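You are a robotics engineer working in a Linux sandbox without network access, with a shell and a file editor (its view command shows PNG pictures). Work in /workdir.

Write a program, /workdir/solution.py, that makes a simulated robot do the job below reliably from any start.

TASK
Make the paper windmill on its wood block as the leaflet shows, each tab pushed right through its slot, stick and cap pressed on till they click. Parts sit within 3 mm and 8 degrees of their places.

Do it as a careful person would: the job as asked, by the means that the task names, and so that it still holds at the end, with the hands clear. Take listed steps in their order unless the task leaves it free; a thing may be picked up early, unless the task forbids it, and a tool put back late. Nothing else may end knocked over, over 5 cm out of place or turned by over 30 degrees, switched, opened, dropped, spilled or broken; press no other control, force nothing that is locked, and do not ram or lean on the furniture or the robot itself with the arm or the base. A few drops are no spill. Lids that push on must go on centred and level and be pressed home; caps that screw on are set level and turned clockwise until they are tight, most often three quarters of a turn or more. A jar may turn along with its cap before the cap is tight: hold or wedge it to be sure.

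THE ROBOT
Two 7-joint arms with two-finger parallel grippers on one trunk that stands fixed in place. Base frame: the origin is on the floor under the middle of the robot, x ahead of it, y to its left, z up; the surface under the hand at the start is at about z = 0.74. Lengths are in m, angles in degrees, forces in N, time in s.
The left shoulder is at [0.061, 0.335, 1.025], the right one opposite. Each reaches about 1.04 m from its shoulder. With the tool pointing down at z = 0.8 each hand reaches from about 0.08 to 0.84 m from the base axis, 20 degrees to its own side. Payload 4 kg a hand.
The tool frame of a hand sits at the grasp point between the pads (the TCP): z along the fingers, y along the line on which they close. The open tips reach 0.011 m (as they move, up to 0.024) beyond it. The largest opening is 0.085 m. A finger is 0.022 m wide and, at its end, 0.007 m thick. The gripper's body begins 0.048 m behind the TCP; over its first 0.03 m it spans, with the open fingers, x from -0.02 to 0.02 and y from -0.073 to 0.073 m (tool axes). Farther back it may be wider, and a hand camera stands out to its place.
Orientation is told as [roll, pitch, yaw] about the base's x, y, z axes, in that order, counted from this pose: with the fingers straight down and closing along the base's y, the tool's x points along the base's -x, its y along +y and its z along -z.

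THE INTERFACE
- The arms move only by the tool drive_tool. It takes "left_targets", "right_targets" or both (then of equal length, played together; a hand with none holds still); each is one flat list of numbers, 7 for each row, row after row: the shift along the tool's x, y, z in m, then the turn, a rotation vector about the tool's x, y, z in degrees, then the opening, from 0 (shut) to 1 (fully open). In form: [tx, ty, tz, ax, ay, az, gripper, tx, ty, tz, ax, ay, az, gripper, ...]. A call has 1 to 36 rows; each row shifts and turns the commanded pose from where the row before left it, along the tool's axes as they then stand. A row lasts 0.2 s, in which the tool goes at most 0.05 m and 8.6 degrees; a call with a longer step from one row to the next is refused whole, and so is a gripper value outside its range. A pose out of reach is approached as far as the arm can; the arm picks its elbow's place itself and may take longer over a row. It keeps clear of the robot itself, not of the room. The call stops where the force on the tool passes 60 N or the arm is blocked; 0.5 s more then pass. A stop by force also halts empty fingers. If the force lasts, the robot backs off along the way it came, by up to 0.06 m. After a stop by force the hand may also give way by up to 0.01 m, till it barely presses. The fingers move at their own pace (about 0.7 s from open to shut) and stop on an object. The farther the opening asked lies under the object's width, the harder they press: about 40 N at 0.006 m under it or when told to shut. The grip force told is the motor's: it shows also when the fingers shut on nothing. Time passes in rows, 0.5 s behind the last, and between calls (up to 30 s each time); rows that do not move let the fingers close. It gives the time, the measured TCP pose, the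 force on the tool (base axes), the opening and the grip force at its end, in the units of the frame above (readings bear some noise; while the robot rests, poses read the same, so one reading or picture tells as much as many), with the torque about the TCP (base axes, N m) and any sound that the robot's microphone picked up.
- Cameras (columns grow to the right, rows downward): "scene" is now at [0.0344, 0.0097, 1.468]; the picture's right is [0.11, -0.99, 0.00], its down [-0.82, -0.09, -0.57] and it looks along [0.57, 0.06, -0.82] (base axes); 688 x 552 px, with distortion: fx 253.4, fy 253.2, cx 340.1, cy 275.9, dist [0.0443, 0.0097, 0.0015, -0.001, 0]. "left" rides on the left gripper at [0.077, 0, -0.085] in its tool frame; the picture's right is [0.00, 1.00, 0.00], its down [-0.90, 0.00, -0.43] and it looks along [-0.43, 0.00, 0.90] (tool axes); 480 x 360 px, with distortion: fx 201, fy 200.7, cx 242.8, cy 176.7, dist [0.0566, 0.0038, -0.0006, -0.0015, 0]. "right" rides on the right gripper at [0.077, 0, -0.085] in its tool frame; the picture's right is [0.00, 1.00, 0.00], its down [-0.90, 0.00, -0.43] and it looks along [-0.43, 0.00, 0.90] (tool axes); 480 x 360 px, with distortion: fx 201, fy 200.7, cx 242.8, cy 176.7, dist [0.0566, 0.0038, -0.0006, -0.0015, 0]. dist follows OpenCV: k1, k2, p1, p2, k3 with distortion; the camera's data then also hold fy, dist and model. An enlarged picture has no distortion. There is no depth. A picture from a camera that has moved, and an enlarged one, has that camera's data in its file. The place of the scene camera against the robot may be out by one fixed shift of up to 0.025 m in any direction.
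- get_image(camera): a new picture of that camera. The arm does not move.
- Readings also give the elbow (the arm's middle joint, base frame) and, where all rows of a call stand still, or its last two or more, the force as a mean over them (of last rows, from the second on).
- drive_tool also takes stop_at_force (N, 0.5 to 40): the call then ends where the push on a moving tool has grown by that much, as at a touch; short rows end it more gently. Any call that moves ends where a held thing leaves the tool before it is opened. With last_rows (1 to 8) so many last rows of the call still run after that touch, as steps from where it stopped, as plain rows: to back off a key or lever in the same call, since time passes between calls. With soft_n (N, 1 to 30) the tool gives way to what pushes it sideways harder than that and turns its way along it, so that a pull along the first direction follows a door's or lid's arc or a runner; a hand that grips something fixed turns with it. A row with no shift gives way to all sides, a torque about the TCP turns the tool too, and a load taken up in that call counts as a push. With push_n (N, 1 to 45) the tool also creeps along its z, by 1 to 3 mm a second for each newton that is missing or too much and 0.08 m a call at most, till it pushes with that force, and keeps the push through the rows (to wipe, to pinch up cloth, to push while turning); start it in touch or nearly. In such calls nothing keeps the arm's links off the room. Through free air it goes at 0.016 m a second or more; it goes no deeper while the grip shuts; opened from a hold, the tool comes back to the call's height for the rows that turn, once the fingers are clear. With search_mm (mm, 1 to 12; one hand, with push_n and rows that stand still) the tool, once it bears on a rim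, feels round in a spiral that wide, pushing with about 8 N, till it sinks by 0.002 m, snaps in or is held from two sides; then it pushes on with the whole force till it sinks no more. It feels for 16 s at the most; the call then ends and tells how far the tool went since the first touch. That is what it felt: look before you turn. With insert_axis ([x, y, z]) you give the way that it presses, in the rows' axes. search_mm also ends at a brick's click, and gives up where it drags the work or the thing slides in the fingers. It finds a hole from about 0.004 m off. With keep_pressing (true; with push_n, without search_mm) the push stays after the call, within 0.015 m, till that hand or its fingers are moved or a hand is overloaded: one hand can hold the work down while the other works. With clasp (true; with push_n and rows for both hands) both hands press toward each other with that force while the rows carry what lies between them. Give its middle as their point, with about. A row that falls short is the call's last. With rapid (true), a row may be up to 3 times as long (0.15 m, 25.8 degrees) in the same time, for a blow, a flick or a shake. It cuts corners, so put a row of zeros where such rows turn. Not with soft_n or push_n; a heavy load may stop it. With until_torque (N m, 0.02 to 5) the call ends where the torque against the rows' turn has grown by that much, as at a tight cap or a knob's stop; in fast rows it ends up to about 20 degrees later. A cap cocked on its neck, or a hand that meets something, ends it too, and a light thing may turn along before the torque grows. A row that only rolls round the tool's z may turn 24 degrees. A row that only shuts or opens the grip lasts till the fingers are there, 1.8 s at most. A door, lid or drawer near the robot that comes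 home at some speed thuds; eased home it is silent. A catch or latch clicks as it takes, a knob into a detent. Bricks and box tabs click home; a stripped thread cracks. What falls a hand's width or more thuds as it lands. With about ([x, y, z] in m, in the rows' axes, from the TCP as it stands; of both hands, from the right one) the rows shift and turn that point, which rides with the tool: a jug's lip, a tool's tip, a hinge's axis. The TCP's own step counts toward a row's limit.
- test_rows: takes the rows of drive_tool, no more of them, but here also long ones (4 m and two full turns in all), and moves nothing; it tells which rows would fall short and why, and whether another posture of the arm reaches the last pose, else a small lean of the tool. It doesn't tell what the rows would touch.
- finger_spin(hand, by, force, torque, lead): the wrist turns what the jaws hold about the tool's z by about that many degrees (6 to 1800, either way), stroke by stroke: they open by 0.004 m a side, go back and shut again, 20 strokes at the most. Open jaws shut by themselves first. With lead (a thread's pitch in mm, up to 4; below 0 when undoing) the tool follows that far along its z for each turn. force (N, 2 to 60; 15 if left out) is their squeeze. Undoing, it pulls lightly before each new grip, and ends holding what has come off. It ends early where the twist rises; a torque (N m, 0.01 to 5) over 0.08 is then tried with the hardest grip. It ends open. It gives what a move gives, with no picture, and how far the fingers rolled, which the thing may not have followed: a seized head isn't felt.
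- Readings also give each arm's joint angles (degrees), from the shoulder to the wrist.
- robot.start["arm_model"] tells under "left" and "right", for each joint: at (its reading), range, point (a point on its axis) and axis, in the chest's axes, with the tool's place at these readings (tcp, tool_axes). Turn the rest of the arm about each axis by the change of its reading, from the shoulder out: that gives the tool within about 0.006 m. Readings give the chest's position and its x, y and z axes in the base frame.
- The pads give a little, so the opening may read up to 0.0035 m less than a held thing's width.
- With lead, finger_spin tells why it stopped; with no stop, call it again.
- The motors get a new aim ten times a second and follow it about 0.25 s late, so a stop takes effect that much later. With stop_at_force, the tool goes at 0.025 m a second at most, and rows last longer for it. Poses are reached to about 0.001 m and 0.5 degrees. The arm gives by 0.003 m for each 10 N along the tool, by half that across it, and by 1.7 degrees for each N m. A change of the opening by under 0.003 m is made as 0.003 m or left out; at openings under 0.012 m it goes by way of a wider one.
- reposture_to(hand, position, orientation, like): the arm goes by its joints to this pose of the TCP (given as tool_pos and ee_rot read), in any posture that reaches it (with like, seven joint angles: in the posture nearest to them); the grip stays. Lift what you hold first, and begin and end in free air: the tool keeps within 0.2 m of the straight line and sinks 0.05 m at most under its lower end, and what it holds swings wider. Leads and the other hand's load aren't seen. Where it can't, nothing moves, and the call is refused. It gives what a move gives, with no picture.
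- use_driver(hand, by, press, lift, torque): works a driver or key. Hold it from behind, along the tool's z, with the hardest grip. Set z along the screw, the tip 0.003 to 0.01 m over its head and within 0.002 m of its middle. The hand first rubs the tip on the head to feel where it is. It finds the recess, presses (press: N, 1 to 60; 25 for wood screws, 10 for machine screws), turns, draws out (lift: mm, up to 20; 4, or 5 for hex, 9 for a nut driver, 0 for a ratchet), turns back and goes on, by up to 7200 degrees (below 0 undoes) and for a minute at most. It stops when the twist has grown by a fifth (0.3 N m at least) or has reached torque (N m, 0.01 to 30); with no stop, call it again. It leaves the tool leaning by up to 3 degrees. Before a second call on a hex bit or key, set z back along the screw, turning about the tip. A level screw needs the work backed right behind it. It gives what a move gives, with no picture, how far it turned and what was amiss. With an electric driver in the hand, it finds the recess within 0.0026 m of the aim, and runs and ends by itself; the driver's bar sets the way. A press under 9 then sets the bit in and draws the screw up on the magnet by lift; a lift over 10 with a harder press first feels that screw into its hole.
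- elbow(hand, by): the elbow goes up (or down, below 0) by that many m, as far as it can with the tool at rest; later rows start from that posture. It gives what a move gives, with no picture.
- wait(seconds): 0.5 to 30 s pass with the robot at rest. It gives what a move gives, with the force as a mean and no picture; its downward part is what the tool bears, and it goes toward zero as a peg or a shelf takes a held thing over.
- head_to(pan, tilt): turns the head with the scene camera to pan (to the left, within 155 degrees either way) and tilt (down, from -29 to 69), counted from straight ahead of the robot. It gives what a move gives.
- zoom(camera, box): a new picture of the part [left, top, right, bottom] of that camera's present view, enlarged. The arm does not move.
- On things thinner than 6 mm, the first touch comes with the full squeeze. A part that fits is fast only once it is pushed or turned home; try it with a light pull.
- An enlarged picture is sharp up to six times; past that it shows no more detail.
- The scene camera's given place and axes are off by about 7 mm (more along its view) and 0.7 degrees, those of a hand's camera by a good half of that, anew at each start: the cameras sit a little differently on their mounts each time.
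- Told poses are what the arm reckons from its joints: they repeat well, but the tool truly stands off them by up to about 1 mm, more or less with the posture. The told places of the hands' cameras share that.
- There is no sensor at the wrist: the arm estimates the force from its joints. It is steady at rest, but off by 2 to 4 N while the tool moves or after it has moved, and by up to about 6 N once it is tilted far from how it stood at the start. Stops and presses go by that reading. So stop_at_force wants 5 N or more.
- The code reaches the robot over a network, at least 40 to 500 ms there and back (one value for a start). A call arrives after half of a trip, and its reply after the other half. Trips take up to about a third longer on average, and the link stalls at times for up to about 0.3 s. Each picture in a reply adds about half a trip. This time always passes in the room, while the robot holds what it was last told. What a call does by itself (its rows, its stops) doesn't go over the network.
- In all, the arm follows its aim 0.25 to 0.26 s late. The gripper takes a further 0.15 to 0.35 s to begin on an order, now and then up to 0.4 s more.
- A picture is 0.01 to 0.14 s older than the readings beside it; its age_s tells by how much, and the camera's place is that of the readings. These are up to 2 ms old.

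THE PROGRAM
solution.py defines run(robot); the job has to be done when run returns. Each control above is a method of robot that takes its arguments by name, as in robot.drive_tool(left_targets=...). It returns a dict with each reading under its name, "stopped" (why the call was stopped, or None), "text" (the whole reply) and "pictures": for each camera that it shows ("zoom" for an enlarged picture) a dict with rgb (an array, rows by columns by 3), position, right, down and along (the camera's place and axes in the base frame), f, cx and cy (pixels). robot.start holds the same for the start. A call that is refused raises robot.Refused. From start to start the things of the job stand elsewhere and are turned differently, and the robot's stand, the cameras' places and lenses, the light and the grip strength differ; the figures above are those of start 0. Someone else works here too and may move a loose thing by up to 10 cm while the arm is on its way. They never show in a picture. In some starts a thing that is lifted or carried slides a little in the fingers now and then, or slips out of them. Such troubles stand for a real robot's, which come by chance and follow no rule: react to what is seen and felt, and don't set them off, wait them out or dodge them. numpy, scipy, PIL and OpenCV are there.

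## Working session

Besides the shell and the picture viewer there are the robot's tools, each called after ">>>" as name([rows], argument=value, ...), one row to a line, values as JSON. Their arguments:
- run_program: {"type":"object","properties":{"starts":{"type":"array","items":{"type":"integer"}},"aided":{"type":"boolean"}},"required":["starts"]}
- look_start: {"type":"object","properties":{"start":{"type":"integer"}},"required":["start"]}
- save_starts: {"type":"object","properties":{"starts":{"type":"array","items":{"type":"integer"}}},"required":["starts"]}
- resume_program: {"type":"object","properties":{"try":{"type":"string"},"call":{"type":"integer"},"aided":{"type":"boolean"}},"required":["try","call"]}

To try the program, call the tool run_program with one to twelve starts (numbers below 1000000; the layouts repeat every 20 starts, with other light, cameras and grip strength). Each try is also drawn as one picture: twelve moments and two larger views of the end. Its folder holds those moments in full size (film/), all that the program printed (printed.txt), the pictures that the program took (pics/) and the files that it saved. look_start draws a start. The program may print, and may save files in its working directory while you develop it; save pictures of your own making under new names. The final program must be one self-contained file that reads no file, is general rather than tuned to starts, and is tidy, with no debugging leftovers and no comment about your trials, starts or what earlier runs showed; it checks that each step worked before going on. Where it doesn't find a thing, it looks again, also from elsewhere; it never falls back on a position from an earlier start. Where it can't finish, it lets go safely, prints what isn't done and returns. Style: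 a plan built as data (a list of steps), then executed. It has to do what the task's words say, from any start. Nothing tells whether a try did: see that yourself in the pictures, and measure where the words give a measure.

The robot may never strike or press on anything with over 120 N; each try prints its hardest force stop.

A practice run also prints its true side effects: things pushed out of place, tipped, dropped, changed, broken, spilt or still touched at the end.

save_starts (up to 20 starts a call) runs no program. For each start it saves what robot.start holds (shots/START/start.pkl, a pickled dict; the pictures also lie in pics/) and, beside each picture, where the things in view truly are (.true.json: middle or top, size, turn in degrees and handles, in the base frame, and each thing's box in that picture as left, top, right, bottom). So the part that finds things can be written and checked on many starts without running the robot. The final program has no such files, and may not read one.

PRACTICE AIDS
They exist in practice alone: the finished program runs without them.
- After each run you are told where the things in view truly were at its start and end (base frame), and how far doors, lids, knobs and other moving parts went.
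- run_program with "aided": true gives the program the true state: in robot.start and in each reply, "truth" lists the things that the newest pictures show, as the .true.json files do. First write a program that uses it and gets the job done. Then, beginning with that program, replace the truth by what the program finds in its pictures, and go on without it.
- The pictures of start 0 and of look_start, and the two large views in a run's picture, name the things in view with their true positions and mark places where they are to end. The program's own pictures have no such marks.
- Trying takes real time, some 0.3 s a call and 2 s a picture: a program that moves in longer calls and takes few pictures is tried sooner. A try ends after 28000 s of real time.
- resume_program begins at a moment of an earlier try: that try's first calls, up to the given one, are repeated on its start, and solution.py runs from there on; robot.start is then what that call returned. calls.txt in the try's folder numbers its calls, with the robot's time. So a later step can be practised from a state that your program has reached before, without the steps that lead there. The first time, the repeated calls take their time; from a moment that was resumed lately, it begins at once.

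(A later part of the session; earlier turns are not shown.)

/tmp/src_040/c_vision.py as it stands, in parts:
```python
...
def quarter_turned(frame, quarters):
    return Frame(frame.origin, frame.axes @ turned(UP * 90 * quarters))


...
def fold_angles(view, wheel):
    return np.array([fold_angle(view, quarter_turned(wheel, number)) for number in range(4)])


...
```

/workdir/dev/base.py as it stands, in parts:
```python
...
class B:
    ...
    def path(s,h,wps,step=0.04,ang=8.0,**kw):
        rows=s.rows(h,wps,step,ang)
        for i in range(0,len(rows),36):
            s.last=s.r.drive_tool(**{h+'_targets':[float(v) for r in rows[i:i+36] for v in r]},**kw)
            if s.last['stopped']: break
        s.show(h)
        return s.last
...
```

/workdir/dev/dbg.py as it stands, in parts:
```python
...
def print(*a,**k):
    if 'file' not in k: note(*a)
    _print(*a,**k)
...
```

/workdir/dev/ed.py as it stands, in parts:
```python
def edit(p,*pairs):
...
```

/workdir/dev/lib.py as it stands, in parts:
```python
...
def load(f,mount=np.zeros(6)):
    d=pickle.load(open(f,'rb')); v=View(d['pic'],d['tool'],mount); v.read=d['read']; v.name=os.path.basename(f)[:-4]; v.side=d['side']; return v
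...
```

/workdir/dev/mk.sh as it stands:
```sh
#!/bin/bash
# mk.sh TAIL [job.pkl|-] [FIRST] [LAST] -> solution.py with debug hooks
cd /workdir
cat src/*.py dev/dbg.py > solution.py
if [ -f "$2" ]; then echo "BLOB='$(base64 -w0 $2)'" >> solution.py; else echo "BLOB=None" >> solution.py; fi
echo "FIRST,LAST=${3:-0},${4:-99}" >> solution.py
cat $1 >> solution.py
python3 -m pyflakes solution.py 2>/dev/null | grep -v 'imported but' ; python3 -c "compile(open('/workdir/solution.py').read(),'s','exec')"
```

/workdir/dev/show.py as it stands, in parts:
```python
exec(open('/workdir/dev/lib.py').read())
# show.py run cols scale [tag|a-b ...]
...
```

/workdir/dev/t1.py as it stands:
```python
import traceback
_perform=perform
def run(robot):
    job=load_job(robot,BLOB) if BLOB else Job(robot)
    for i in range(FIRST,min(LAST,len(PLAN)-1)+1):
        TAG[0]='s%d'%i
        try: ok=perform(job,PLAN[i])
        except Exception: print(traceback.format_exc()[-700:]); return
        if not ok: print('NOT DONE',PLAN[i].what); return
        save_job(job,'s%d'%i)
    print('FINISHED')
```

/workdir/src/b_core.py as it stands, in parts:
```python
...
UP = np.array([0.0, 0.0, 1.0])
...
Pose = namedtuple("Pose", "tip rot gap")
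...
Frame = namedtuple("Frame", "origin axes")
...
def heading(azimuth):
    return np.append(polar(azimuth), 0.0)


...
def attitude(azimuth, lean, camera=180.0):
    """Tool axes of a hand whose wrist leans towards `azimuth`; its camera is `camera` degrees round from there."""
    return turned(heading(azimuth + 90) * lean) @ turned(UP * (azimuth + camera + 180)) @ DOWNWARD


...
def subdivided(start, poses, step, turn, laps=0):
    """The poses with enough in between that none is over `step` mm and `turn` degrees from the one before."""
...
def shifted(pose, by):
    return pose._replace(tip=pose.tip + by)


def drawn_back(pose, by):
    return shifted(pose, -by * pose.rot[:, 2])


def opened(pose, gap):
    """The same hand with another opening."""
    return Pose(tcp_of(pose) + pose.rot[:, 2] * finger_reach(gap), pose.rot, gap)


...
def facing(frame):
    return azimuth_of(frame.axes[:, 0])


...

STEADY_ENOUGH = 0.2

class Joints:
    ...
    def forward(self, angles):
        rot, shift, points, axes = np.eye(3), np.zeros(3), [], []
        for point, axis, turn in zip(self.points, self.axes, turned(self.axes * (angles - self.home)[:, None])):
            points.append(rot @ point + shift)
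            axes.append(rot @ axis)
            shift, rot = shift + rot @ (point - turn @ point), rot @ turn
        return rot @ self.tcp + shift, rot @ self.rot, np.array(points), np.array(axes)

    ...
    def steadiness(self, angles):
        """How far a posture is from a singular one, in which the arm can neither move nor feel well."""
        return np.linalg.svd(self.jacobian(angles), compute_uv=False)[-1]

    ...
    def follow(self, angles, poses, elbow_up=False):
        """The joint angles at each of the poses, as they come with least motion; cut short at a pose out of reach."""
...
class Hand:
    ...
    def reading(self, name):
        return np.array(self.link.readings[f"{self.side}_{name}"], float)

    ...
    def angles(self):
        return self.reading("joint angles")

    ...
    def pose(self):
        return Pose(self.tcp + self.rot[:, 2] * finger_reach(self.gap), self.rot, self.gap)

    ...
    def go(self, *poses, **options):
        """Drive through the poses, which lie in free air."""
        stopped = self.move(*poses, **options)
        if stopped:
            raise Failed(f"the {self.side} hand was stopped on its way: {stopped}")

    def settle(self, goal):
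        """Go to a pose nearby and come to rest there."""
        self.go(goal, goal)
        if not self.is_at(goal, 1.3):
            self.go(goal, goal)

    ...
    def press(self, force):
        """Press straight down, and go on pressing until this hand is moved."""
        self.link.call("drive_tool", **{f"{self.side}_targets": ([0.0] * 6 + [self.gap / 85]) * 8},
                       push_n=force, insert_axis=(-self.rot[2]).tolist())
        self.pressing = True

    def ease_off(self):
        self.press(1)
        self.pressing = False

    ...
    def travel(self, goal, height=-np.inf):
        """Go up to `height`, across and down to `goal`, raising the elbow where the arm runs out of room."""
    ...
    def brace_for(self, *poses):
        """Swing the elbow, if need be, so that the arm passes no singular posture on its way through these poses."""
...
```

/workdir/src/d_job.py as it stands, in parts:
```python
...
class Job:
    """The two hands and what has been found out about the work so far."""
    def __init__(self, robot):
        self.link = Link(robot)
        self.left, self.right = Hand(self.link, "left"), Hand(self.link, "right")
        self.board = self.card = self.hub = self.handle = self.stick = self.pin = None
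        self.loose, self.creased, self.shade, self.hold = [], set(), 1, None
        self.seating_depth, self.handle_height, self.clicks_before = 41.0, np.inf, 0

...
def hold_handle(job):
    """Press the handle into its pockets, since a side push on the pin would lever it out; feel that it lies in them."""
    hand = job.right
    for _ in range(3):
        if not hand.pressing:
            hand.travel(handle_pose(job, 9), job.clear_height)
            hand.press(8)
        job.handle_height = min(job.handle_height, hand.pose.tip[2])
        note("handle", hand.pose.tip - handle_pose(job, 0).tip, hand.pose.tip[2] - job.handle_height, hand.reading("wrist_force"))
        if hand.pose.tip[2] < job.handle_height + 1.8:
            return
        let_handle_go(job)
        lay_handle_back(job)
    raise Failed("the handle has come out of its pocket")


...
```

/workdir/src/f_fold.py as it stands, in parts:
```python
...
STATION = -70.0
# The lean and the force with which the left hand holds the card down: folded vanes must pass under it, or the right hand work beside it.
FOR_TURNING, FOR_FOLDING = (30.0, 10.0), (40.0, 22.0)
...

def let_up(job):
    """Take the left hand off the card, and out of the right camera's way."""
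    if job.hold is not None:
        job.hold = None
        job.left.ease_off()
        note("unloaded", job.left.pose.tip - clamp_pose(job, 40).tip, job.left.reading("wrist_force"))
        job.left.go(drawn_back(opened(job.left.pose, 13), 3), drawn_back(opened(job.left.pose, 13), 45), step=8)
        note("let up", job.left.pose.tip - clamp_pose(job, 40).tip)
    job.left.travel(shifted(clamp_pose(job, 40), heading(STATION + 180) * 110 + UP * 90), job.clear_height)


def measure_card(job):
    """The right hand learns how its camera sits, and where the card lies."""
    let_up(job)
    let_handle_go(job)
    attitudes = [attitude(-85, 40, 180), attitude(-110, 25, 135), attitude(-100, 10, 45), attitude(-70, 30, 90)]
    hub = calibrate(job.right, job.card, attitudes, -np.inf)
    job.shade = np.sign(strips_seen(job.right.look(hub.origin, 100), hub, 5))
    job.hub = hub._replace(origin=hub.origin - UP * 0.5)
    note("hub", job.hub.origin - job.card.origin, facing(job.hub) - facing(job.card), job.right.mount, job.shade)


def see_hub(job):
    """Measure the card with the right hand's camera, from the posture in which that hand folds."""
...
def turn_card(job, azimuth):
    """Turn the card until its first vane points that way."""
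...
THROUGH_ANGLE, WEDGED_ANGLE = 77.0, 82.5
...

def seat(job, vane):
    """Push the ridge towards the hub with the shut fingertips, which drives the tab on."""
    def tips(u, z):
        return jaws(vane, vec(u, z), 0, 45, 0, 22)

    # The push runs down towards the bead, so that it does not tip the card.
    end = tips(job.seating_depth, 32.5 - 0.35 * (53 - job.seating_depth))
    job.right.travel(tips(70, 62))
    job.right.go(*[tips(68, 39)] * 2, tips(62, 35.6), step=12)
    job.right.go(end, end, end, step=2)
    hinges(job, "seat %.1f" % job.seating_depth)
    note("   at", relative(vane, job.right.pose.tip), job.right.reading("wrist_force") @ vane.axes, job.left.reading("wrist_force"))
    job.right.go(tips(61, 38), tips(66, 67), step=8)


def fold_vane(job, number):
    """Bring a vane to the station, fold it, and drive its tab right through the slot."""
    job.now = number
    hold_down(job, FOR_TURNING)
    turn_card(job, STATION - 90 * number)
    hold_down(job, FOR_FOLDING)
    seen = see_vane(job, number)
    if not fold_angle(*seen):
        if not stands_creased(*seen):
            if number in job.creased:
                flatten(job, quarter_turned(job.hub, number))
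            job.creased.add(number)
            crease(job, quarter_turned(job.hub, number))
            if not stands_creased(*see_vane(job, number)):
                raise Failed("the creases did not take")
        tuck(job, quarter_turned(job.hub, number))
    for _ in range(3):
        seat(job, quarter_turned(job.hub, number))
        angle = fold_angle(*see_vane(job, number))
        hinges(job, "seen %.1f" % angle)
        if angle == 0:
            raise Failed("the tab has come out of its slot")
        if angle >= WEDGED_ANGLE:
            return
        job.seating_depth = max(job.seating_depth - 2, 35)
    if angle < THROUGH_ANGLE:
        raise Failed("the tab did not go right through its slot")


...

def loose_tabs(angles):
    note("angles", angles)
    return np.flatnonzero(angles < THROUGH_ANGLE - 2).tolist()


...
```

```bash
cd /workdir; python3 - <<'E'
import sys; sys.path.insert(0,'/workdir/dev')
from ed import edit
edit('/workdir/src/b_core.py',('STEADY_ENOUGH = 0.2','STEADY_ENOUGH = 0.16'))
edit('/workdir/src/f_fold.py',
(('# The lean and the force with which','def let_up'),'''# How the left hand holds the card down: its lean, its force, and how far it stands from the pin towards the station.
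# Folded vanes must pass under it, or a tab must pass by it, or it must keep the card from tipping over backwards.
Hold = namedtuple("Hold", "lean force forward")
FOR_TURNING, FOR_FOLDING, FOR_SEATING = Hold(30.0, 10.0, -2.0), Hold(40.0, 22.0, -2.0), Hold(40.0, 22.0, 2.0)


def clamp_pose(job, hold):
    """The left fingers on the card either side of the pin, leaning back to leave the way to the slot free."""
    rot = attitude(STATION + 180, hold.lean, 0)
    return Pose(job.card.origin + hold.forward * heading(STATION) - 11 * rot[:, 0], rot, 9.0)


def stand_by(job):
    """The left hand beside the card, out of the right camera's way."""
    job.left.travel(shifted(clamp_pose(job, FOR_FOLDING), heading(STATION + 180) * 110 + UP * 90), job.clear_height)


def hold_down(job, hold):
    """Press the card onto the bead; half folded, it would tip over if it were left alone."""
    if job.hold == hold:
        return
    hand, clamp = job.left, clamp_pose(job, hold)
    if job.hold is None:
        stand_by(job)
        hand.brace_for(drawn_back(clamp, 50), clamp, clamp_pose(job, FOR_FOLDING))
        hand.go(drawn_back(clamp, 50), step=30, turn=4)
        hand.settle(drawn_back(clamp, 3))
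    else:
        hand.ease_off()
        hand.go(clamp, clamp, turn=2.5)
    job.hold = hold
    hand.press(hold.force)
    note("clamp", hand.pose.tip - clamp.tip, hand.reading("wrist_force"), hand.width, hand.angles.round(), hand.joints.steadiness(hand.angles))


'''),
(('def let_up','def measure_card'),'''def let_up(job):
    if job.hold is not None:
        job.hold = None
        job.left.ease_off()
        job.left.go(drawn_back(opened(job.left.pose, 13), 3), drawn_back(opened(job.left.pose, 13), 45), step=8)
    stand_by(job)


'''),
('def seat(job, vane):','def seat(job, vane, depth):'),
('tips(job.seating_depth, 32.5 - 0.35 * (53 - job.seating_depth))','tips(depth, 32.5 - 0.35 * (53 - depth))'),
('''"seat %.1f" % job.seating_depth''','''"seat %.1f" % depth'''),
('''    for _ in range(3):
        seat(job, quarter_turned(job.hub, number))
''','''    hold_down(job, FOR_SEATING)
    for depth in (39, 37, 35):
        seat(job, quarter_turned(job.hub, number), depth)
'''),
('''        job.seating_depth = max(job.seating_depth - 2, 35)
''',''),
('''def loose_tabs(angles):
    note("angles", angles)
    return np.flatnonzero(angles < THROUGH_ANGLE - 2).tolist()
''','''def loose_tabs(angles, least=THROUGH_ANGLE - 2):
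    note("angles", angles)
    return np.flatnonzero(angles < least).tolist()
'''),
('''    for _ in range(3):
        let_up(job)
        turn_card(job, facing(job.board) - 45)
        loose = loose_tabs(fold_angles(*see_hub(job)))
''','''    for least in (WEDGED_ANGLE - 3, THROUGH_ANGLE - 2, THROUGH_ANGLE - 2):
        let_up(job)
        turn_card(job, facing(job.board) - 45)
        loose = loose_tabs(fold_angles(*see_hub(job)), least)
'''))
edit('/workdir/src/d_job.py',('self.seating_depth, self.handle_height, self.clicks_before = 41.0, np.inf, 0','self.handle_height, self.clicks_before = np.inf, 0'))
E
cat > /tmp/sg4.py <<'E'
exec(open('/workdir/dev/lib.py').read())
import time,base64,types
def note(*a): pass
for run in sorted(glob.glob('runs/040_*')+glob.glob('runs/036_*')):
    fs=glob.glob(run+'/job_s10.pkl')
    if not fs: continue
    d=pickle.load(open(fs[0],'rb'))
    robot=types.SimpleNamespace(start={**d['_read'],**d['_start']})
    job=Job(robot); job.card=Frame(*d['card'][1]); job.left.gap=9.0; job.left.joints.__dict__.update(d['_h']['left'][2])
    got=[]; job.left.reposture=lambda p,l: got.append(l)
    c=clamp_pose(job,FOR_TURNING); t=time.time(); way=[drawn_back(c,50),c,clamp_pose(job,FOR_FOLDING)]
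    job.left.brace_for(*way); t=time.time()-t
    J=job.left.joints; o=[]
    for q in [job.left.angles]+got:
        tr=J.follow(q,subdivided(job.left.pose,way,30,4))
        o.append('%s -> %s s%.2f r%.0f E%d..%d'%(q.round().astype(int),tr[-1].round().astype(int),min(map(J.steadiness,tr)),min(map(J.room,tr)),*[f([J.forward(x)[2][3][1] for x in tr]) for f in (min,max)]))
    print(run[5:],job.card.origin[:2].round(),'%.1fs'%t,'\n      '.join(o))
E
python3 /tmp/sg4.py
```

```text
036_start32 [ 426. -226.] 0.3s [  9  35 -51 117  89  11 119] -> [ 26  51 -40 101 109  14 102] s0.10 r18 E193..283
      [ -1  49 -74 117  95  32 120] -> [ 16  62 -60 101 106  31 116] s0.17 r23 E212..317
036_start33 [ 577. -125.] 0.3s [ 16  32  -8 104 -60  29 -81] -> [ 22  49 -14  91 -58  18 -85] s0.17 r45 E145..249
036_start34 [ 425. -175.] 0.3s [ 29  22 -12 124 -92  15 -62] -> [ 17  51 -46 109 -59 -16 -86] s0.08 r26 E114..241
      [ 71  25  42 125 -94  38 -65] -> [  68   44   33  111 -110   36  -60] s0.18 r25 E44..140
036_start35 [ 427. -225.] 0.3s [ 47  24   2 118 -86  17 -74] -> [ 27  51 -38 102 -70 -12 -79] s0.09 r32 E67..191
      [ 76  28  43 119 -92  35 -74] -> [  71   47   32  103 -105   33  -71] s0.18 r31 E18..112
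036_start36 [ 524. -273.] 0.3s [ 44  34   6  98 -64  24 -95] -> [  48   52    4   80  -62   20 -102] s0.17 r39 E36..137
036_start37 [ 523. -125.] 0.3s [ 28  26   6 114 -74  32 -70] -> [ 27  44 -10 101 -83  16 -64] s0.10 r35 E126..225
      [ 43  28  26 114 -80  41 -67] -> [ 43  44  15 102 -93  32 -63] s0.18 r35 E90..180
036_start38 [ 476. -224.] 0.3s [ 40  28   1 112 -78  20 -79] -> [ 38  47 -14  95 -75   7 -81] s0.07 r38 E67..180
      [ 64  30  34 113 -88  36 -74] -> [ 61  48  24  97 -96  30 -75] s0.17 r37 E26..118
036_start39 [ 475. -176.] 0.3s [ 19  27 -21 116 -70  13 -79] -> [ 22  48 -31 102 -58  -2 -88] s0.12 r33 E118..240
      [   8   30  -36  116  -41    7 -106] -> [  23   48  -30  102  -37   -2 -110] s0.17 r33 E137..266
036_start40 [526. -77.] 0.4s [ 20  25   4 116 -72  35 -65] -> [ 19  43 -14 106 -85  17 -56] s0.10 r32 E162..255
      [ 34  26  24 117 -78  43 -62] -> [ 37  42  13 107 -94  33 -56] s0.18 r32 E122..210
036_start41 [ 477. -174.] 0.4s [ 21  26 -16 116 -72  16 -77] -> [ 22  48 -31 102 -61  -2 -85] s0.11 r33 E116..237
      [   8   30  -35  116  -46    7 -101] -> [  22   48  -30  102  -40   -2 -106] s0.16 r33 E135..265
036_start42 [ 475. -125.] 0.3s [ 10  24 -22 121 -73  17 -70] -> [ 10  49 -41 109 -57  -7 -82] s0.12 r28 E159..281
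      [ -5  30 -44 121 -42   7 -99] -> [  13   48  -37  109  -35   -5 -106] s0.18 r28 E180..314
036_start43 [ 525. -124.] 0.3s [  9  28 -20 113 -62  21 -78] -> [ 15  48 -28 101 -55   6 -86] s0.15 r36 E159..275
      [  5  29 -25 113 -58  19 -82] -> [ 15  48 -29 101 -50   5 -90] s0.16 r36 E164..284
040_start44 [ 426. -126.] 0.3s [-14  34 -64 128  89   8 128] -> [  6  54 -56 115 122  22 101] s0.09 r20 E277..378
      [-20  50 -84 127  94  31 128] -> [  1  63 -68 115 115  34 113] s0.18 r22 E303..421
040_start45 [ 574. -174.] 0.3s [ 32  33   8 102 -68  33 -81] -> [ 35  50   1  86 -69  24 -85] s0.17 r48 E90..189
040_start46 [ 525. -224.] 0.3s [ 41  31   8 105 -72  27 -84] -> [ 43  49   1  88 -71  19 -88] s0.14 r45 E60..163
      [ 54  33  27 105 -80  36 -80] -> [ 53  50  19  88 -85  30 -83] s0.17 r45 E34..124
040_start47 [ 425. -124.] 0.3s [-16  34 -65 128  89   8 130] -> [  5  54 -56 116 122  23 101] s0.09 r21 E280..384
      [-21  51 -85 128  94  31 129] -> [  0  63 -69 116 115  34 114] s0.18 r21 E306..426
040_start48 [ 525. -126.] 0.3s [ 23  27   0 114 -72  29 -71] -> [ 22  46 -18 101 -76  12 -68] s0.09 r35 E135..238
      [ 42  28  26 114 -80  41 -66] -> [ 43  44  15 102 -93  32 -63] s0.18 r35 E89..180
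040_start49 [ 477. -224.] 0.3s [ 38  28  -2 112 -77  19 -80] -> [ 37  47 -15  95 -71   6 -84] s0.08 r38 E69..185
      [ 66  31  38 113 -89  37 -74] -> [ 63  48  28  96 -97  33 -76] s0.18 r37 E20..110
040_start50 [ 426. -227.] 0.3s [ 11  33 -48 117  88   8 120] -> [ 27  51 -38 101 111  12 100] s0.10 r17 E187..279
      [ -1  51 -76 117  96  34 121] -> [ 16  63 -62 101 107  32 117] s0.18 r24 E213..320
040_start51 [574. -75.] 0.3s [ -1  32 -21 108 -51  27 -82] -> [  9  49 -26  97 -46  13 -88] s0.20 r41 E201..310
040_start52 [ 424. -224.] 0.4s [ 34  25 -15 119 -90   9 -69] -> [ 29  49 -34 102 -63 -10 -89] s0.09 r31 E76..206
      [ 74  27  39 120 -94  33 -72] -> [  69   46   28  104 -106   30  -69] s0.16 r30 E25..122
040_start53 [ 573. -125.] 0.3s [ 13  32 -12 105 -57  28 -83] -> [ 20  49 -18  92 -54  15 -88] s0.18 r44 E151..259
040_start60 [528. -75.] 0.3s [  4  26 -16 116 -64  26 -71] -> [  7  47 -32 105 -60   5 -75] s0.13 r32 E193..299
      [ -4  28 -27 116 -56  22 -78] -> [  5  48 -34 105 -48   4 -86] s0.17 r33 E205..320
040_start61 [ 476. -174.] 0.3s [ 44  25  14 118 -84  28 -69] -> [ 40  43  -3 103 -99  16 -57] s0.09 r32 E86..189
      [ 59  27  34 119 -88  37 -68] -> [  57   45   23  104 -101   32  -64] s0.18 r31 E53..147
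```

```bash
cd /workdir; dev/mk.sh dev/t1.py - 0 99
```

```text
(no output)
```

>>> run_program(starts=[64,65,68,69,70,71,72,74,78,79,80,81], aided=true)

```text
start 64: the program crashed; ended at 273 s after 137 calls; force stops 0; side effects: pw wheel is still touched; picture: runs/041_start64/film.png
truly, at the start (base frame, m): hub bead middle [0.46, 0.38, 0.757], turned -51.0 degrees; hub bead middle [0.402, 0.241, 0.757], turned 129.0 degrees; windmill card middle [0.425, 0.115, 0.776], turned -45.0 degrees; pinned stick middle [0.427, 0.28, 0.781], turned 0.0 degrees; pin cap middle [0.491, 0.447, 0.749], turned -54.0 degrees; windmill card fourth tip middle [0.371, 0.029, 0.776], turned to -0.0 degrees (shut 149.0, open 0.0); windmill card fourth vane middle [0.411, 0.043, 0.776], turned to -0.0 degrees (shut 80.0, open 0.0); windmill card third vane middle [0.353, 0.129, 0.776], turned to -0.0 degrees (shut 80.0, open 0.0); windmill card first tip middle [0.511, 0.061, 0.776], turned to -0.0 degrees (shut 149.0, open 0.0); paper windmill board middle [0.425, -0.005, 0.765], turned -90.0 degrees; windmill card first vane middle [0.497, 0.101, 0.776], turned to -0.0 degrees (shut 80.0, open 0.0); windmill card third tip middle [0.339, 0.169, 0.776], turned to -0.0 degrees (shut 149.0, open 0.0); windmill card second vane middle [0.439, 0.187, 0.776], turned to -0.0 degrees (shut 80.0, open 0.0); windmill card second tip middle [0.479, 0.201, 0.776], turned to -0.0 degrees (shut 149.0, open 0.0); bamboo handle middle [0.425, -0.298, 0.791], turned -90.0 degrees; paper windmill leaflet middle [0.748, -0.047, 0.873], turned -88.0 degrees
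truly, at the end (base frame, m): hub bead middle [0.426, -0.126, 0.798], turned 64.0 degrees; hub bead middle [0.402, 0.241, 0.757], turned 129.0 degrees; windmill card middle [0.427, -0.126, 0.805], turned -68.0 degrees; pinned stick middle [0.426, -0.187, 0.809], turned -90.0 degrees; pin cap middle [0.491, 0.447, 0.749], turned -54.0 degrees; windmill card first tip middle [0.461, -0.15, 0.825], turned to 146.2 degrees (shut 149.0, open 0.0); windmill card first vane middle [0.482, -0.153, 0.821], turned to 84.6 degrees (shut 80.0, open 0.0); windmill card third vane middle [0.366, -0.085, 0.806], turned to -0.1 degrees (shut 80.0, open 0.0); windmill card second vane middle [0.467, -0.065, 0.806], turned to -0.0 degrees (shut 80.0, open 0.0); windmill card fourth vane middle [0.386, -0.187, 0.804], turned to 0.3 degrees (shut 80.0, open 0.0); windmill card third tip middle [0.368, -0.043, 0.807], turned to -0.0 degrees (shut 149.0, open 0.0); windmill card second tip middle [0.51, -0.067, 0.805], turned to -0.0 degrees (shut 149.0, open 0.0); windmill card fourth tip middle [0.343, -0.185, 0.805], turned to -1.3 degrees (shut 149.0, open 0.0); paper windmill board middle [0.425, -0.005, 0.765], turned -90.0 degrees; bamboo handle middle [0.425, -0.299, 0.791], turned -90.0 degrees; paper windmill leaflet middle [0.748, -0.047, 0.873], turned -88.0 degrees
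truly, parts that move: windmill card fourth tip turns from 149 (shut) to 0 (open) degrees: -0 at the start, -1.5 to -0 on the way, -1.3 at the end; windmill card fourth vane turns from 80 (shut) to 0 (open) degrees: -0 at the start, -0 to 0.3 on the way, 0.3 at the end; windmill card third vane turns from 80 (shut) to 0 (open) degrees: -0 at the start, -0.1 to -0 on the way, -0.1 at the end; windmill card first tip turns from 149 (shut) to 0 (open) degrees: -0 at the start, -0 to 154.6 on the way, 146.2 at the end; windmill card first vane turns from 80 (shut) to 0 (open) degrees: -0 at the start, -0 to 94.1 on the way, 84.6 at the end; windmill card third tip turns from 149 (shut) to 0 (open) degrees: -0 at the start, -0 to -0 on the way, -0 at the end; windmill card second vane turns from 80 (shut) to 0 (open) degrees: -0 at the start, -0 to -0 on the way, -0 at the end; windmill card second tip turns from 149 (shut) to 0 (open) degrees: -0 at the start, -0 to -0 on the way, -0 at the end
Traceback (most recent call last):
  File "solution.py", line 1767, in run
    save_job(job,'s%d'%i)
    ~~~~~~~~^^^^^^^^^^^^^
  File "solution.py", line 1743, in save_job
    pickle.dump(d,open('job_%s.pkl'%name,'wb')); note('== saved',name,'t',job.link.readings['t'])
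    ~~~~~~~~~~~^^^^^^^^^^^^^^^^^^^^^^^^^^^^^^^^
_pickle.PicklingError: Can't pickle <class '<run_path>.Hold'>: import of module '<run_path>' failed

start 65: the program crashed; ended at 268 s after 140 calls; force stops 0; side effects: pw wheel is still touched; picture: runs/041_start65/film.png
truly, at the start (base frame, m): hub bead middle [0.543, 0.383, 0.748], turned -178.0 degrees; hub bead middle [0.64, 0.303, 0.757], turned 37.0 degrees; windmill card middle [0.575, 0.065, 0.776], turned -45.0 degrees; pinned stick middle [0.577, 0.23, 0.781], turned 0.0 degrees; pin cap middle [0.71, 0.324, 0.76], turned 125.0 degrees; windmill card fourth tip middle [0.521, -0.021, 0.776], turned to -0.0 degrees (shut 149.0, open 0.0); windmill card third vane middle [0.503, 0.079, 0.776], turned to -0.0 degrees (shut 80.0, open 0.0); windmill card fourth vane middle [0.561, -0.007, 0.776], turned to -0.0 degrees (shut 80.0, open 0.0); windmill card third tip middle [0.489, 0.119, 0.776], turned to -0.0 degrees (shut 149.0, open 0.0); paper windmill board middle [0.575, -0.055, 0.765], turned -90.0 degrees; windmill card second vane middle [0.589, 0.137, 0.776], turned to -0.0 degrees (shut 80.0, open 0.0); windmill card first vane middle [0.647, 0.051, 0.776], turned to -0.0 degrees (shut 80.0, open 0.0); windmill card first tip middle [0.661, 0.011, 0.776], turned to -0.0 degrees (shut 149.0, open 0.0); windmill card second tip middle [0.629, 0.151, 0.776], turned to -0.0 degrees (shut 149.0, open 0.0); bamboo handle middle [0.575, -0.348, 0.791], turned -90.0 degrees
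truly, at the end (base frame, m): hub bead middle [0.543, 0.383, 0.748], turned -178.0 degrees; hub bead middle [0.578, -0.176, 0.798], turned -77.0 degrees; windmill card middle [0.578, -0.176, 0.805], turned -67.0 degrees; pinned stick middle [0.576, -0.238, 0.809], turned -91.0 degrees; pin cap middle [0.71, 0.324, 0.76], turned 125.0 degrees; windmill card first tip middle [0.613, -0.201, 0.824], turned to 146.2 degrees (shut 149.0, open 0.0); windmill card first vane middle [0.633, -0.203, 0.82], turned to 84.6 degrees (shut 80.0, open 0.0); windmill card second vane middle [0.618, -0.115, 0.806], turned to -0.0 degrees (shut 80.0, open 0.0); windmill card third vane middle [0.517, -0.136, 0.808], turned to -0.1 degrees (shut 80.0, open 0.0); windmill card fourth vane middle [0.537, -0.237, 0.804], turned to 0.4 degrees (shut 80.0, open 0.0); windmill card third tip middle [0.518, -0.093, 0.809], turned to -0.0 degrees (shut 149.0, open 0.0); windmill card second tip middle [0.661, -0.117, 0.806], turned to -0.0 degrees (shut 149.0, open 0.0); windmill card fourth tip middle [0.495, -0.236, 0.805], turned to -0.5 degrees (shut 149.0, open 0.0); paper windmill board middle [0.575, -0.055, 0.765], turned -90.0 degrees; bamboo handle middle [0.575, -0.349, 0.791], turned -90.0 degrees; paper windmill leaflet middle [0.898, -0.128, 0.873], turned -95.0 degrees
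truly, parts that move: windmill card fourth tip turns from 149 (shut) to 0 (open) degrees: -0 at the start, -0.5 to -0 on the way, -0.5 at the end; windmill card third vane turns from 80 (shut) to 0 (open) degrees: -0 at the start, -0.1 to -0 on the way, -0.1 at the end; windmill card fourth vane turns from 80 (shut) to 0 (open) degrees: -0 at the start, -0 to 0.4 on the way, 0.4 at the end; windmill card third tip turns from 149 (shut) to 0 (open) degrees: -0 at the start, -0 to -0 on the way, -0 at the end; windmill card second vane turns from 80 (shut) to 0 (open) degrees: -0 at the start, -0 to -0 on the way, -0 at the end; windmill card first vane turns from 80 (shut) to 0 (open) degrees: -0 at the start, -0 to 91.5 on the way, 84.6 at the end; windmill card first tip turns from 149 (shut) to 0 (open) degrees: -0 at the start, -0 to 154.7 on the way, 146.2 at the end; windmill card second tip turns from 149 (shut) to 0 (open) degrees: -0 at the start, -0 to -0 on the way, -0 at the end
Traceback (most recent call last):
  File "solution.py", line 1767, in run
    save_job(job,'s%d'%i)
    ~~~~~~~~^^^^^^^^^^^^^
  File "solution.py", line 1743, in save_job
    pickle.dump(d,open('job_%s.pkl'%name,'wb')); note('== saved',name,'t',job.link.readings['t'])
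    ~~~~~~~~~~~^^^^^^^^^^^^^^^^^^^^^^^^^^^^^^^^
_pickle.PicklingError: Can't pickle <class '<run_path>.Hold'>: import of module '<run_path>' failed

start 68: the program crashed; ended at 256 s after 138 calls; force stops 0; side effects: pw stick is still touched; pw wheel is still touched; picture: runs/041_start68/film.png
truly, at the start (base frame, m): hub bead middle [0.427, 0.401, 0.757], turned -6.0 degrees; hub bead middle [0.408, 0.307, 0.757], turned -61.0 degrees; windmill card middle [0.525, 0.115, 0.776], turned -45.0 degrees; pinned stick middle [0.527, 0.28, 0.781], turned 0.0 degrees; pin cap middle [0.677, 0.389, 0.76], turned -134.0 degrees; windmill card fourth tip middle [0.471, 0.029, 0.776], turned to -0.0 degrees (shut 149.0, open 0.0); windmill card fourth vane middle [0.511, 0.043, 0.776], turned to -0.0 degrees (shut 80.0, open 0.0); windmill card third vane middle [0.453, 0.129, 0.776], turned to -0.0 degrees (shut 80.0, open 0.0); windmill card third tip middle [0.439, 0.169, 0.776], turned to -0.0 degrees (shut 149.0, open 0.0); paper windmill board middle [0.525, -0.005, 0.765], turned -90.0 degrees; windmill card second vane middle [0.539, 0.187, 0.776], turned to -0.0 degrees (shut 80.0, open 0.0); windmill card first vane middle [0.597, 0.101, 0.776], turned to -0.0 degrees (shut 80.0, open 0.0); windmill card first tip middle [0.611, 0.061, 0.776], turned to -0.0 degrees (shut 149.0, open 0.0); windmill card second tip middle [0.579, 0.201, 0.776], turned to -0.0 degrees (shut 149.0, open 0.0)
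truly, at the end (base frame, m): hub bead middle [0.527, -0.126, 0.799], turned 128.0 degrees; hub bead middle [0.408, 0.307, 0.757], turned -61.0 degrees; windmill card middle [0.528, -0.126, 0.806], turned -69.0 degrees; pinned stick middle [0.526, -0.188, 0.809], turned -91.0 degrees; pin cap middle [0.677, 0.389, 0.76], turned -134.0 degrees; windmill card first tip middle [0.562, -0.151, 0.826], turned to 146.2 degrees (shut 149.0, open 0.0); windmill card first vane middle [0.582, -0.154, 0.822], turned to 84.6 degrees (shut 80.0, open 0.0); windmill card second vane middle [0.57, -0.067, 0.805], turned to -0.1 degrees (shut 80.0, open 0.0); windmill card third vane middle [0.468, -0.084, 0.806], turned to -0.2 degrees (shut 80.0, open 0.0); windmill card fourth vane middle [0.485, -0.186, 0.806], turned to -0.9 degrees (shut 80.0, open 0.0); windmill card third tip middle [0.471, -0.041, 0.806], turned to -0.0 degrees (shut 149.0, open 0.0); windmill card second tip middle [0.613, -0.07, 0.804], turned to -0.0 degrees (shut 149.0, open 0.0); windmill card fourth tip middle [0.443, -0.182, 0.806], turned to -1.3 degrees (shut 149.0, open 0.0); paper windmill board middle [0.525, -0.005, 0.765], turned -90.0 degrees; bamboo handle middle [0.525, -0.299, 0.791], turned -90.0 degrees; paper windmill leaflet middle [0.861, -0.032, 0.873], turned -92.0 degrees
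truly, parts that move: windmill card fourth tip turns from 149 (shut) to 0 (open) degrees: -0 at the start, -1.4 to -0 on the way, -1.3 at the end; windmill card fourth vane turns from 80 (shut) to 0 (open) degrees: -0 at the start, -1 to -0 on the way, -0.9 at the end; windmill card third vane turns from 80 (shut) to 0 (open) degrees: -0 at the start, -0.2 to -0 on the way, -0.2 at the end; windmill card third tip turns from 149 (shut) to 0 (open) degrees: -0 at the start, -0 to -0 on the way, -0 at the end; windmill card second vane turns from 80 (shut) to 0 (open) degrees: -0 at the start, -0.1 to -0 on the way, -0.1 at the end; windmill card first vane turns from 80 (shut) to 0 (open) degrees: -0 at the start, -0.1 to 94.6 on the way, 84.6 at the end; windmill card first tip turns from 149 (shut) to 0 (open) degrees: -0 at the start, -0 to 154.8 on the way, 146.2 at the end; windmill card second tip turns from 149 (shut) to 0 (open) degrees: -0 at the start, -0 to -0 on the way, -0 at the end
Traceback (most recent call last):
  File "solution.py", line 1767, in run
    save_job(job,'s%d'%i)
    ~~~~~~~~^^^^^^^^^^^^^
  File "solution.py", line 1743, in save_job
    pickle.dump(d,open('job_%s.pkl'%name,'wb')); note('== saved',name,'t',job.link.readings['t'])
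    ~~~~~~~~~~~^^^^^^^^^^^^^^^^^^^^^^^^^^^^^^^^
_pickle.PicklingError: Can't pickle <class '<run_path>.Hold'>: import of module '<run_path>' failed

start 69: the program crashed; ended at 314 s after 147 calls; force stops 1, the hardest at 60 N; side effects: pw wheel is still touched; picture: runs/041_start69/film.png
truly, at the start (base frame, m): hub bead middle [0.388, 0.231, 0.757], turned 89.0 degrees; hub bead middle [0.608, 0.297, 0.757], turned -152.0 degrees; windmill card middle [0.475, 0.015, 0.776], turned -45.0 degrees; pinned stick middle [0.477, 0.18, 0.781], turned 0.0 degrees; pin cap middle [0.615, 0.222, 0.76], turned 46.0 degrees; windmill card fourth tip middle [0.421, -0.071, 0.776], turned to -0.0 degrees (shut 149.0, open 0.0); windmill card fourth vane middle [0.461, -0.057, 0.776], turned to -0.0 degrees (shut 80.0, open 0.0); paper windmill board middle [0.475, -0.105, 0.765], turned -90.0 degrees; windmill card first tip middle [0.561, -0.039, 0.776], turned to -0.0 degrees (shut 149.0, open 0.0); windmill card third vane middle [0.403, 0.029, 0.776], turned to -0.0 degrees (shut 80.0, open 0.0); windmill card first vane middle [0.547, 0.001, 0.776], turned to -0.0 degrees (shut 80.0, open 0.0); windmill card third tip middle [0.389, 0.069, 0.776], turned to -0.0 degrees (shut 149.0, open 0.0); windmill card second vane middle [0.489, 0.087, 0.776], turned to -0.0 degrees (shut 80.0, open 0.0); windmill card second tip middle [0.529, 0.101, 0.776], turned to -0.0 degrees (shut 149.0, open 0.0); bamboo handle middle [0.475, -0.398, 0.791], turned -90.0 degrees
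truly, at the end (base frame, m): hub bead middle [0.388, 0.231, 0.757], turned 89.0 degrees; hub bead middle [0.474, -0.224, 0.799], turned 120.0 degrees; windmill card middle [0.473, -0.224, 0.806], turned -64.0 degrees; pinned stick middle [0.475, -0.287, 0.809], turned -90.0 degrees; pin cap middle [0.615, 0.222, 0.76], turned 46.0 degrees; windmill card first tip middle [0.509, -0.246, 0.826], turned to 146.2 degrees (shut 149.0, open 0.0); windmill card first vane middle [0.53, -0.247, 0.822], turned to 84.6 degrees (shut 80.0, open 0.0); windmill card second vane middle [0.51, -0.161, 0.807], turned to -0.0 degrees (shut 80.0, open 0.0); windmill card third vane middle [0.41, -0.188, 0.806], turned to -0.1 degrees (shut 80.0, open 0.0); windmill card fourth vane middle [0.437, -0.288, 0.805], turned to -0.0 degrees (shut 80.0, open 0.0); windmill card third tip middle [0.409, -0.145, 0.807], turned to -0.0 degrees (shut 149.0, open 0.0); windmill card second tip middle [0.553, -0.16, 0.806], turned to -0.0 degrees (shut 149.0, open 0.0); windmill card fourth tip middle [0.394, -0.288, 0.805], turned to -0.5 degrees (shut 149.0, open 0.0); paper windmill board middle [0.475, -0.105, 0.765], turned -90.0 degrees; bamboo handle middle [0.475, -0.398, 0.791], turned -90.0 degrees; paper windmill leaflet middle [0.828, -0.212, 0.873], turned -108.0 degrees
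truly, parts that move: windmill card fourth tip turns from 149 (shut) to 0 (open) degrees: -0 at the start, -0.6 to -0 on the way, -0.5 at the end; windmill card fourth vane turns from 80 (shut) to 0 (open) degrees: -0 at the start, -0 to -0 on the way, -0 at the end; windmill card first tip turns from 149 (shut) to 0 (open) degrees: -0 at the start, -0 to 154.3 on the way, 146.2 at the end; windmill card third vane turns from 80 (shut) to 0 (open) degrees: -0 at the start, -0.1 to -0 on the way, -0.1 at the end; windmill card first vane turns from 80 (shut) to 0 (open) degrees: -0 at the start, -0 to 94.3 on the way, 84.6 at the end; windmill card third tip turns from 149 (shut) to 0 (open) degrees: -0 at the start, -0 to -0 on the way, -0 at the end; windmill card second vane turns from 80 (shut) to 0 (open) degrees: -0 at the start, -0 to -0 on the way, -0 at the end; windmill card second tip turns from 149 (shut) to 0 (open) degrees: -0 at the start, -0 to -0 on the way, -0 at the end
Trying to put the first bead on the pin: the bead was not found.
   call 135 stopped in row 7 (left hand): the force on the tool passed its limit at 60 N (the readings
Traceback (most recent call last):
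  File "solution.py", line 1767, in run
    save_job(job,'s%d'%i)
    ~~~~~~~~^^^^^^^^^^^^^
  File "solution.py", line 1743, in save_job
    pickle.dump(d,open('job_%s.pkl'%name,'wb')); note('== saved',name,'t',job.link.readings['t'])
    ~~~~~~~~~~~^^^^^^^^^^^^^^^^^^^^^^^^^^^^^^^^
_pickle.PicklingError: Can't pickle <class '<run_path>.Hold'>: import of module '<run_path>' failed

start 70: the program crashed; ended at 286 s after 149 calls; force stops 0; side effects: pw wheel is still touched; picture: runs/041_start70/film.png
truly, at the start (base frame, m): hub bead middle [0.468, 0.257, 0.757], turned -121.0 degrees; hub bead middle [0.547, 0.285, 0.757], turned -8.0 degrees; windmill card middle [0.425, 0.015, 0.776], turned -45.0 degrees; pinned stick middle [0.427, 0.18, 0.781], turned 0.0 degrees; pin cap middle [0.559, 0.233, 0.76], turned 105.0 degrees; windmill card fourth vane middle [0.411, -0.057, 0.776], turned to -0.0 degrees (shut 80.0, open 0.0); windmill card fourth tip middle [0.371, -0.071, 0.776], turned to -0.0 degrees (shut 149.0, open 0.0); windmill card first tip middle [0.511, -0.039, 0.776], turned to -0.0 degrees (shut 149.0, open 0.0); paper windmill board middle [0.425, -0.105, 0.765], turned -90.0 degrees; windmill card first vane middle [0.497, 0.001, 0.776], turned to -0.0 degrees (shut 80.0, open 0.0); windmill card third vane middle [0.353, 0.029, 0.776], turned to -0.0 degrees (shut 80.0, open 0.0); windmill card second vane middle [0.439, 0.087, 0.776], turned to -0.0 degrees (shut 80.0, open 0.0); windmill card third tip middle [0.339, 0.069, 0.776], turned to -0.0 degrees (shut 149.0, open 0.0); windmill card second tip middle [0.479, 0.101, 0.776], turned to -0.0 degrees (shut 149.0, open 0.0); bamboo handle middle [0.425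, -0.398, 0.791], turned -90.0 degrees; paper windmill leaflet middle [0.807, -0.18, 0.873], turned -80.0 degrees
truly, at the end (base frame, m): hub bead middle [0.468, 0.257, 0.757], turned -121.0 degrees; hub bead middle [0.425, -0.226, 0.798], turned -155.0 degrees; windmill card middle [0.426, -0.226, 0.805], turned -65.0 degrees; pinned stick middle [0.426, -0.287, 0.809], turned -90.0 degrees; pin cap middle [0.559, 0.233, 0.76], turned 105.0 degrees; windmill card first tip middle [0.461, -0.249, 0.825], turned to 146.2 degrees (shut 149.0, open 0.0); windmill card first vane middle [0.482, -0.251, 0.82], turned to 84.6 degrees (shut 80.0, open 0.0); windmill card third vane middle [0.363, -0.189, 0.807], turned to -0.0 degrees (shut 80.0, open 0.0); windmill card second vane middle [0.463, -0.164, 0.808], turned to -0.0 degrees (shut 80.0, open 0.0); windmill card fourth vane middle [0.388, -0.289, 0.803], turned to -0.3 degrees (shut 80.0, open 0.0); windmill card third tip middle [0.363, -0.146, 0.809], turned to -0.0 degrees (shut 149.0, open 0.0); windmill card second tip middle [0.506, -0.163, 0.807], turned to -0.0 degrees (shut 149.0, open 0.0); windmill card fourth tip middle [0.346, -0.29, 0.803], turned to 0.4 degrees (shut 149.0, open 0.0); paper windmill board middle [0.425, -0.105, 0.765], turned -90.0 degrees; bamboo handle middle [0.425, -0.399, 0.791], turned -90.0 degrees; paper windmill leaflet middle [0.807, -0.18, 0.873], turned -80.0 degrees
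truly, parts that move: windmill card fourth vane turns from 80 (shut) to 0 (open) degrees: -0 at the start, -0.3 to 0.3 on the way, -0.3 at the end; windmill card fourth tip turns from 149 (shut) to 0 (open) degrees: -0 at the start, -0.5 to 0.4 on the way, 0.4 at the end; windmill card first tip turns from 149 (shut) to 0 (open) degrees: -0 at the start, -0 to 155.2 on the way, 146.2 at the end; windmill card first vane turns from 80 (shut) to 0 (open) degrees: -0 at the start, -0.1 to 90 on the way, 84.6 at the end; windmill card third vane turns from 80 (shut) to 0 (open) degrees: -0 at the start, -0 to -0 on the way, -0 at the end; windmill card second vane turns from 80 (shut) to 0 (open) degrees: -0 at the start, -0 to -0 on the way, -0 at the end; windmill card third tip turns from 149 (shut) to 0 (open) degrees: -0 at the start, -0 to -0 on the way, -0 at the end; windmill card second tip turns from 149 (shut) to 0 (open) degrees: -0 at the start, -0 to -0 on the way, -0 at the end
Traceback (most recent call last):
  File "solution.py", line 1767, in run
    save_job(job,'s%d'%i)
    ~~~~~~~~^^^^^^^^^^^^^
  File "solution.py", line 1743, in save_job
    pickle.dump(d,open('job_%s.pkl'%name,'wb')); note('== saved',name,'t',job.link.readings['t'])
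    ~~~~~~~~~~~^^^^^^^^^^^^^^^^^^^^^^^^^^^^^^^^
_pickle.PicklingError: Can't pickle <class '<run_path>.Hold'>: import of module '<run_path>' failed

start 71: the program crashed; ended at 279 s after 136 calls; force stops 0; side effects: pw wheel is still touched; picture: runs/041_start71/film.png
truly, at the start (base frame, m): hub bead middle [0.544, 0.408, 0.757], turned 30.0 degrees; hub bead middle [0.434, 0.366, 0.757], turned -60.0 degrees; windmill card middle [0.575, 0.165, 0.776], turned -45.0 degrees; pinned stick middle [0.577, 0.33, 0.781], turned 0.0 degrees; pin cap middle [0.669, 0.388, 0.76], turned -56.0 degrees; windmill card third tip middle [0.489, 0.219, 0.776], turned to -0.0 degrees (shut 149.0, open 0.0); windmill card second vane middle [0.589, 0.237, 0.776], turned to -0.0 degrees (shut 80.0, open 0.0); windmill card second tip middle [0.629, 0.252, 0.776], turned to -0.0 degrees (shut 149.0, open 0.0); windmill card fourth tip middle [0.521, 0.079, 0.776], turned to -0.0 degrees (shut 149.0, open 0.0); windmill card third vane middle [0.503, 0.179, 0.776], turned to -0.0 degrees (shut 80.0, open 0.0); windmill card fourth vane middle [0.561, 0.093, 0.776], turned to -0.0 degrees (shut 80.0, open 0.0); paper windmill board middle [0.575, 0.045, 0.765], turned -90.0 degrees; windmill card first vane middle [0.647, 0.151, 0.776], turned to -0.0 degrees (shut 80.0, open 0.0); bamboo handle middle [0.575, -0.248, 0.791], turned -90.0 degrees
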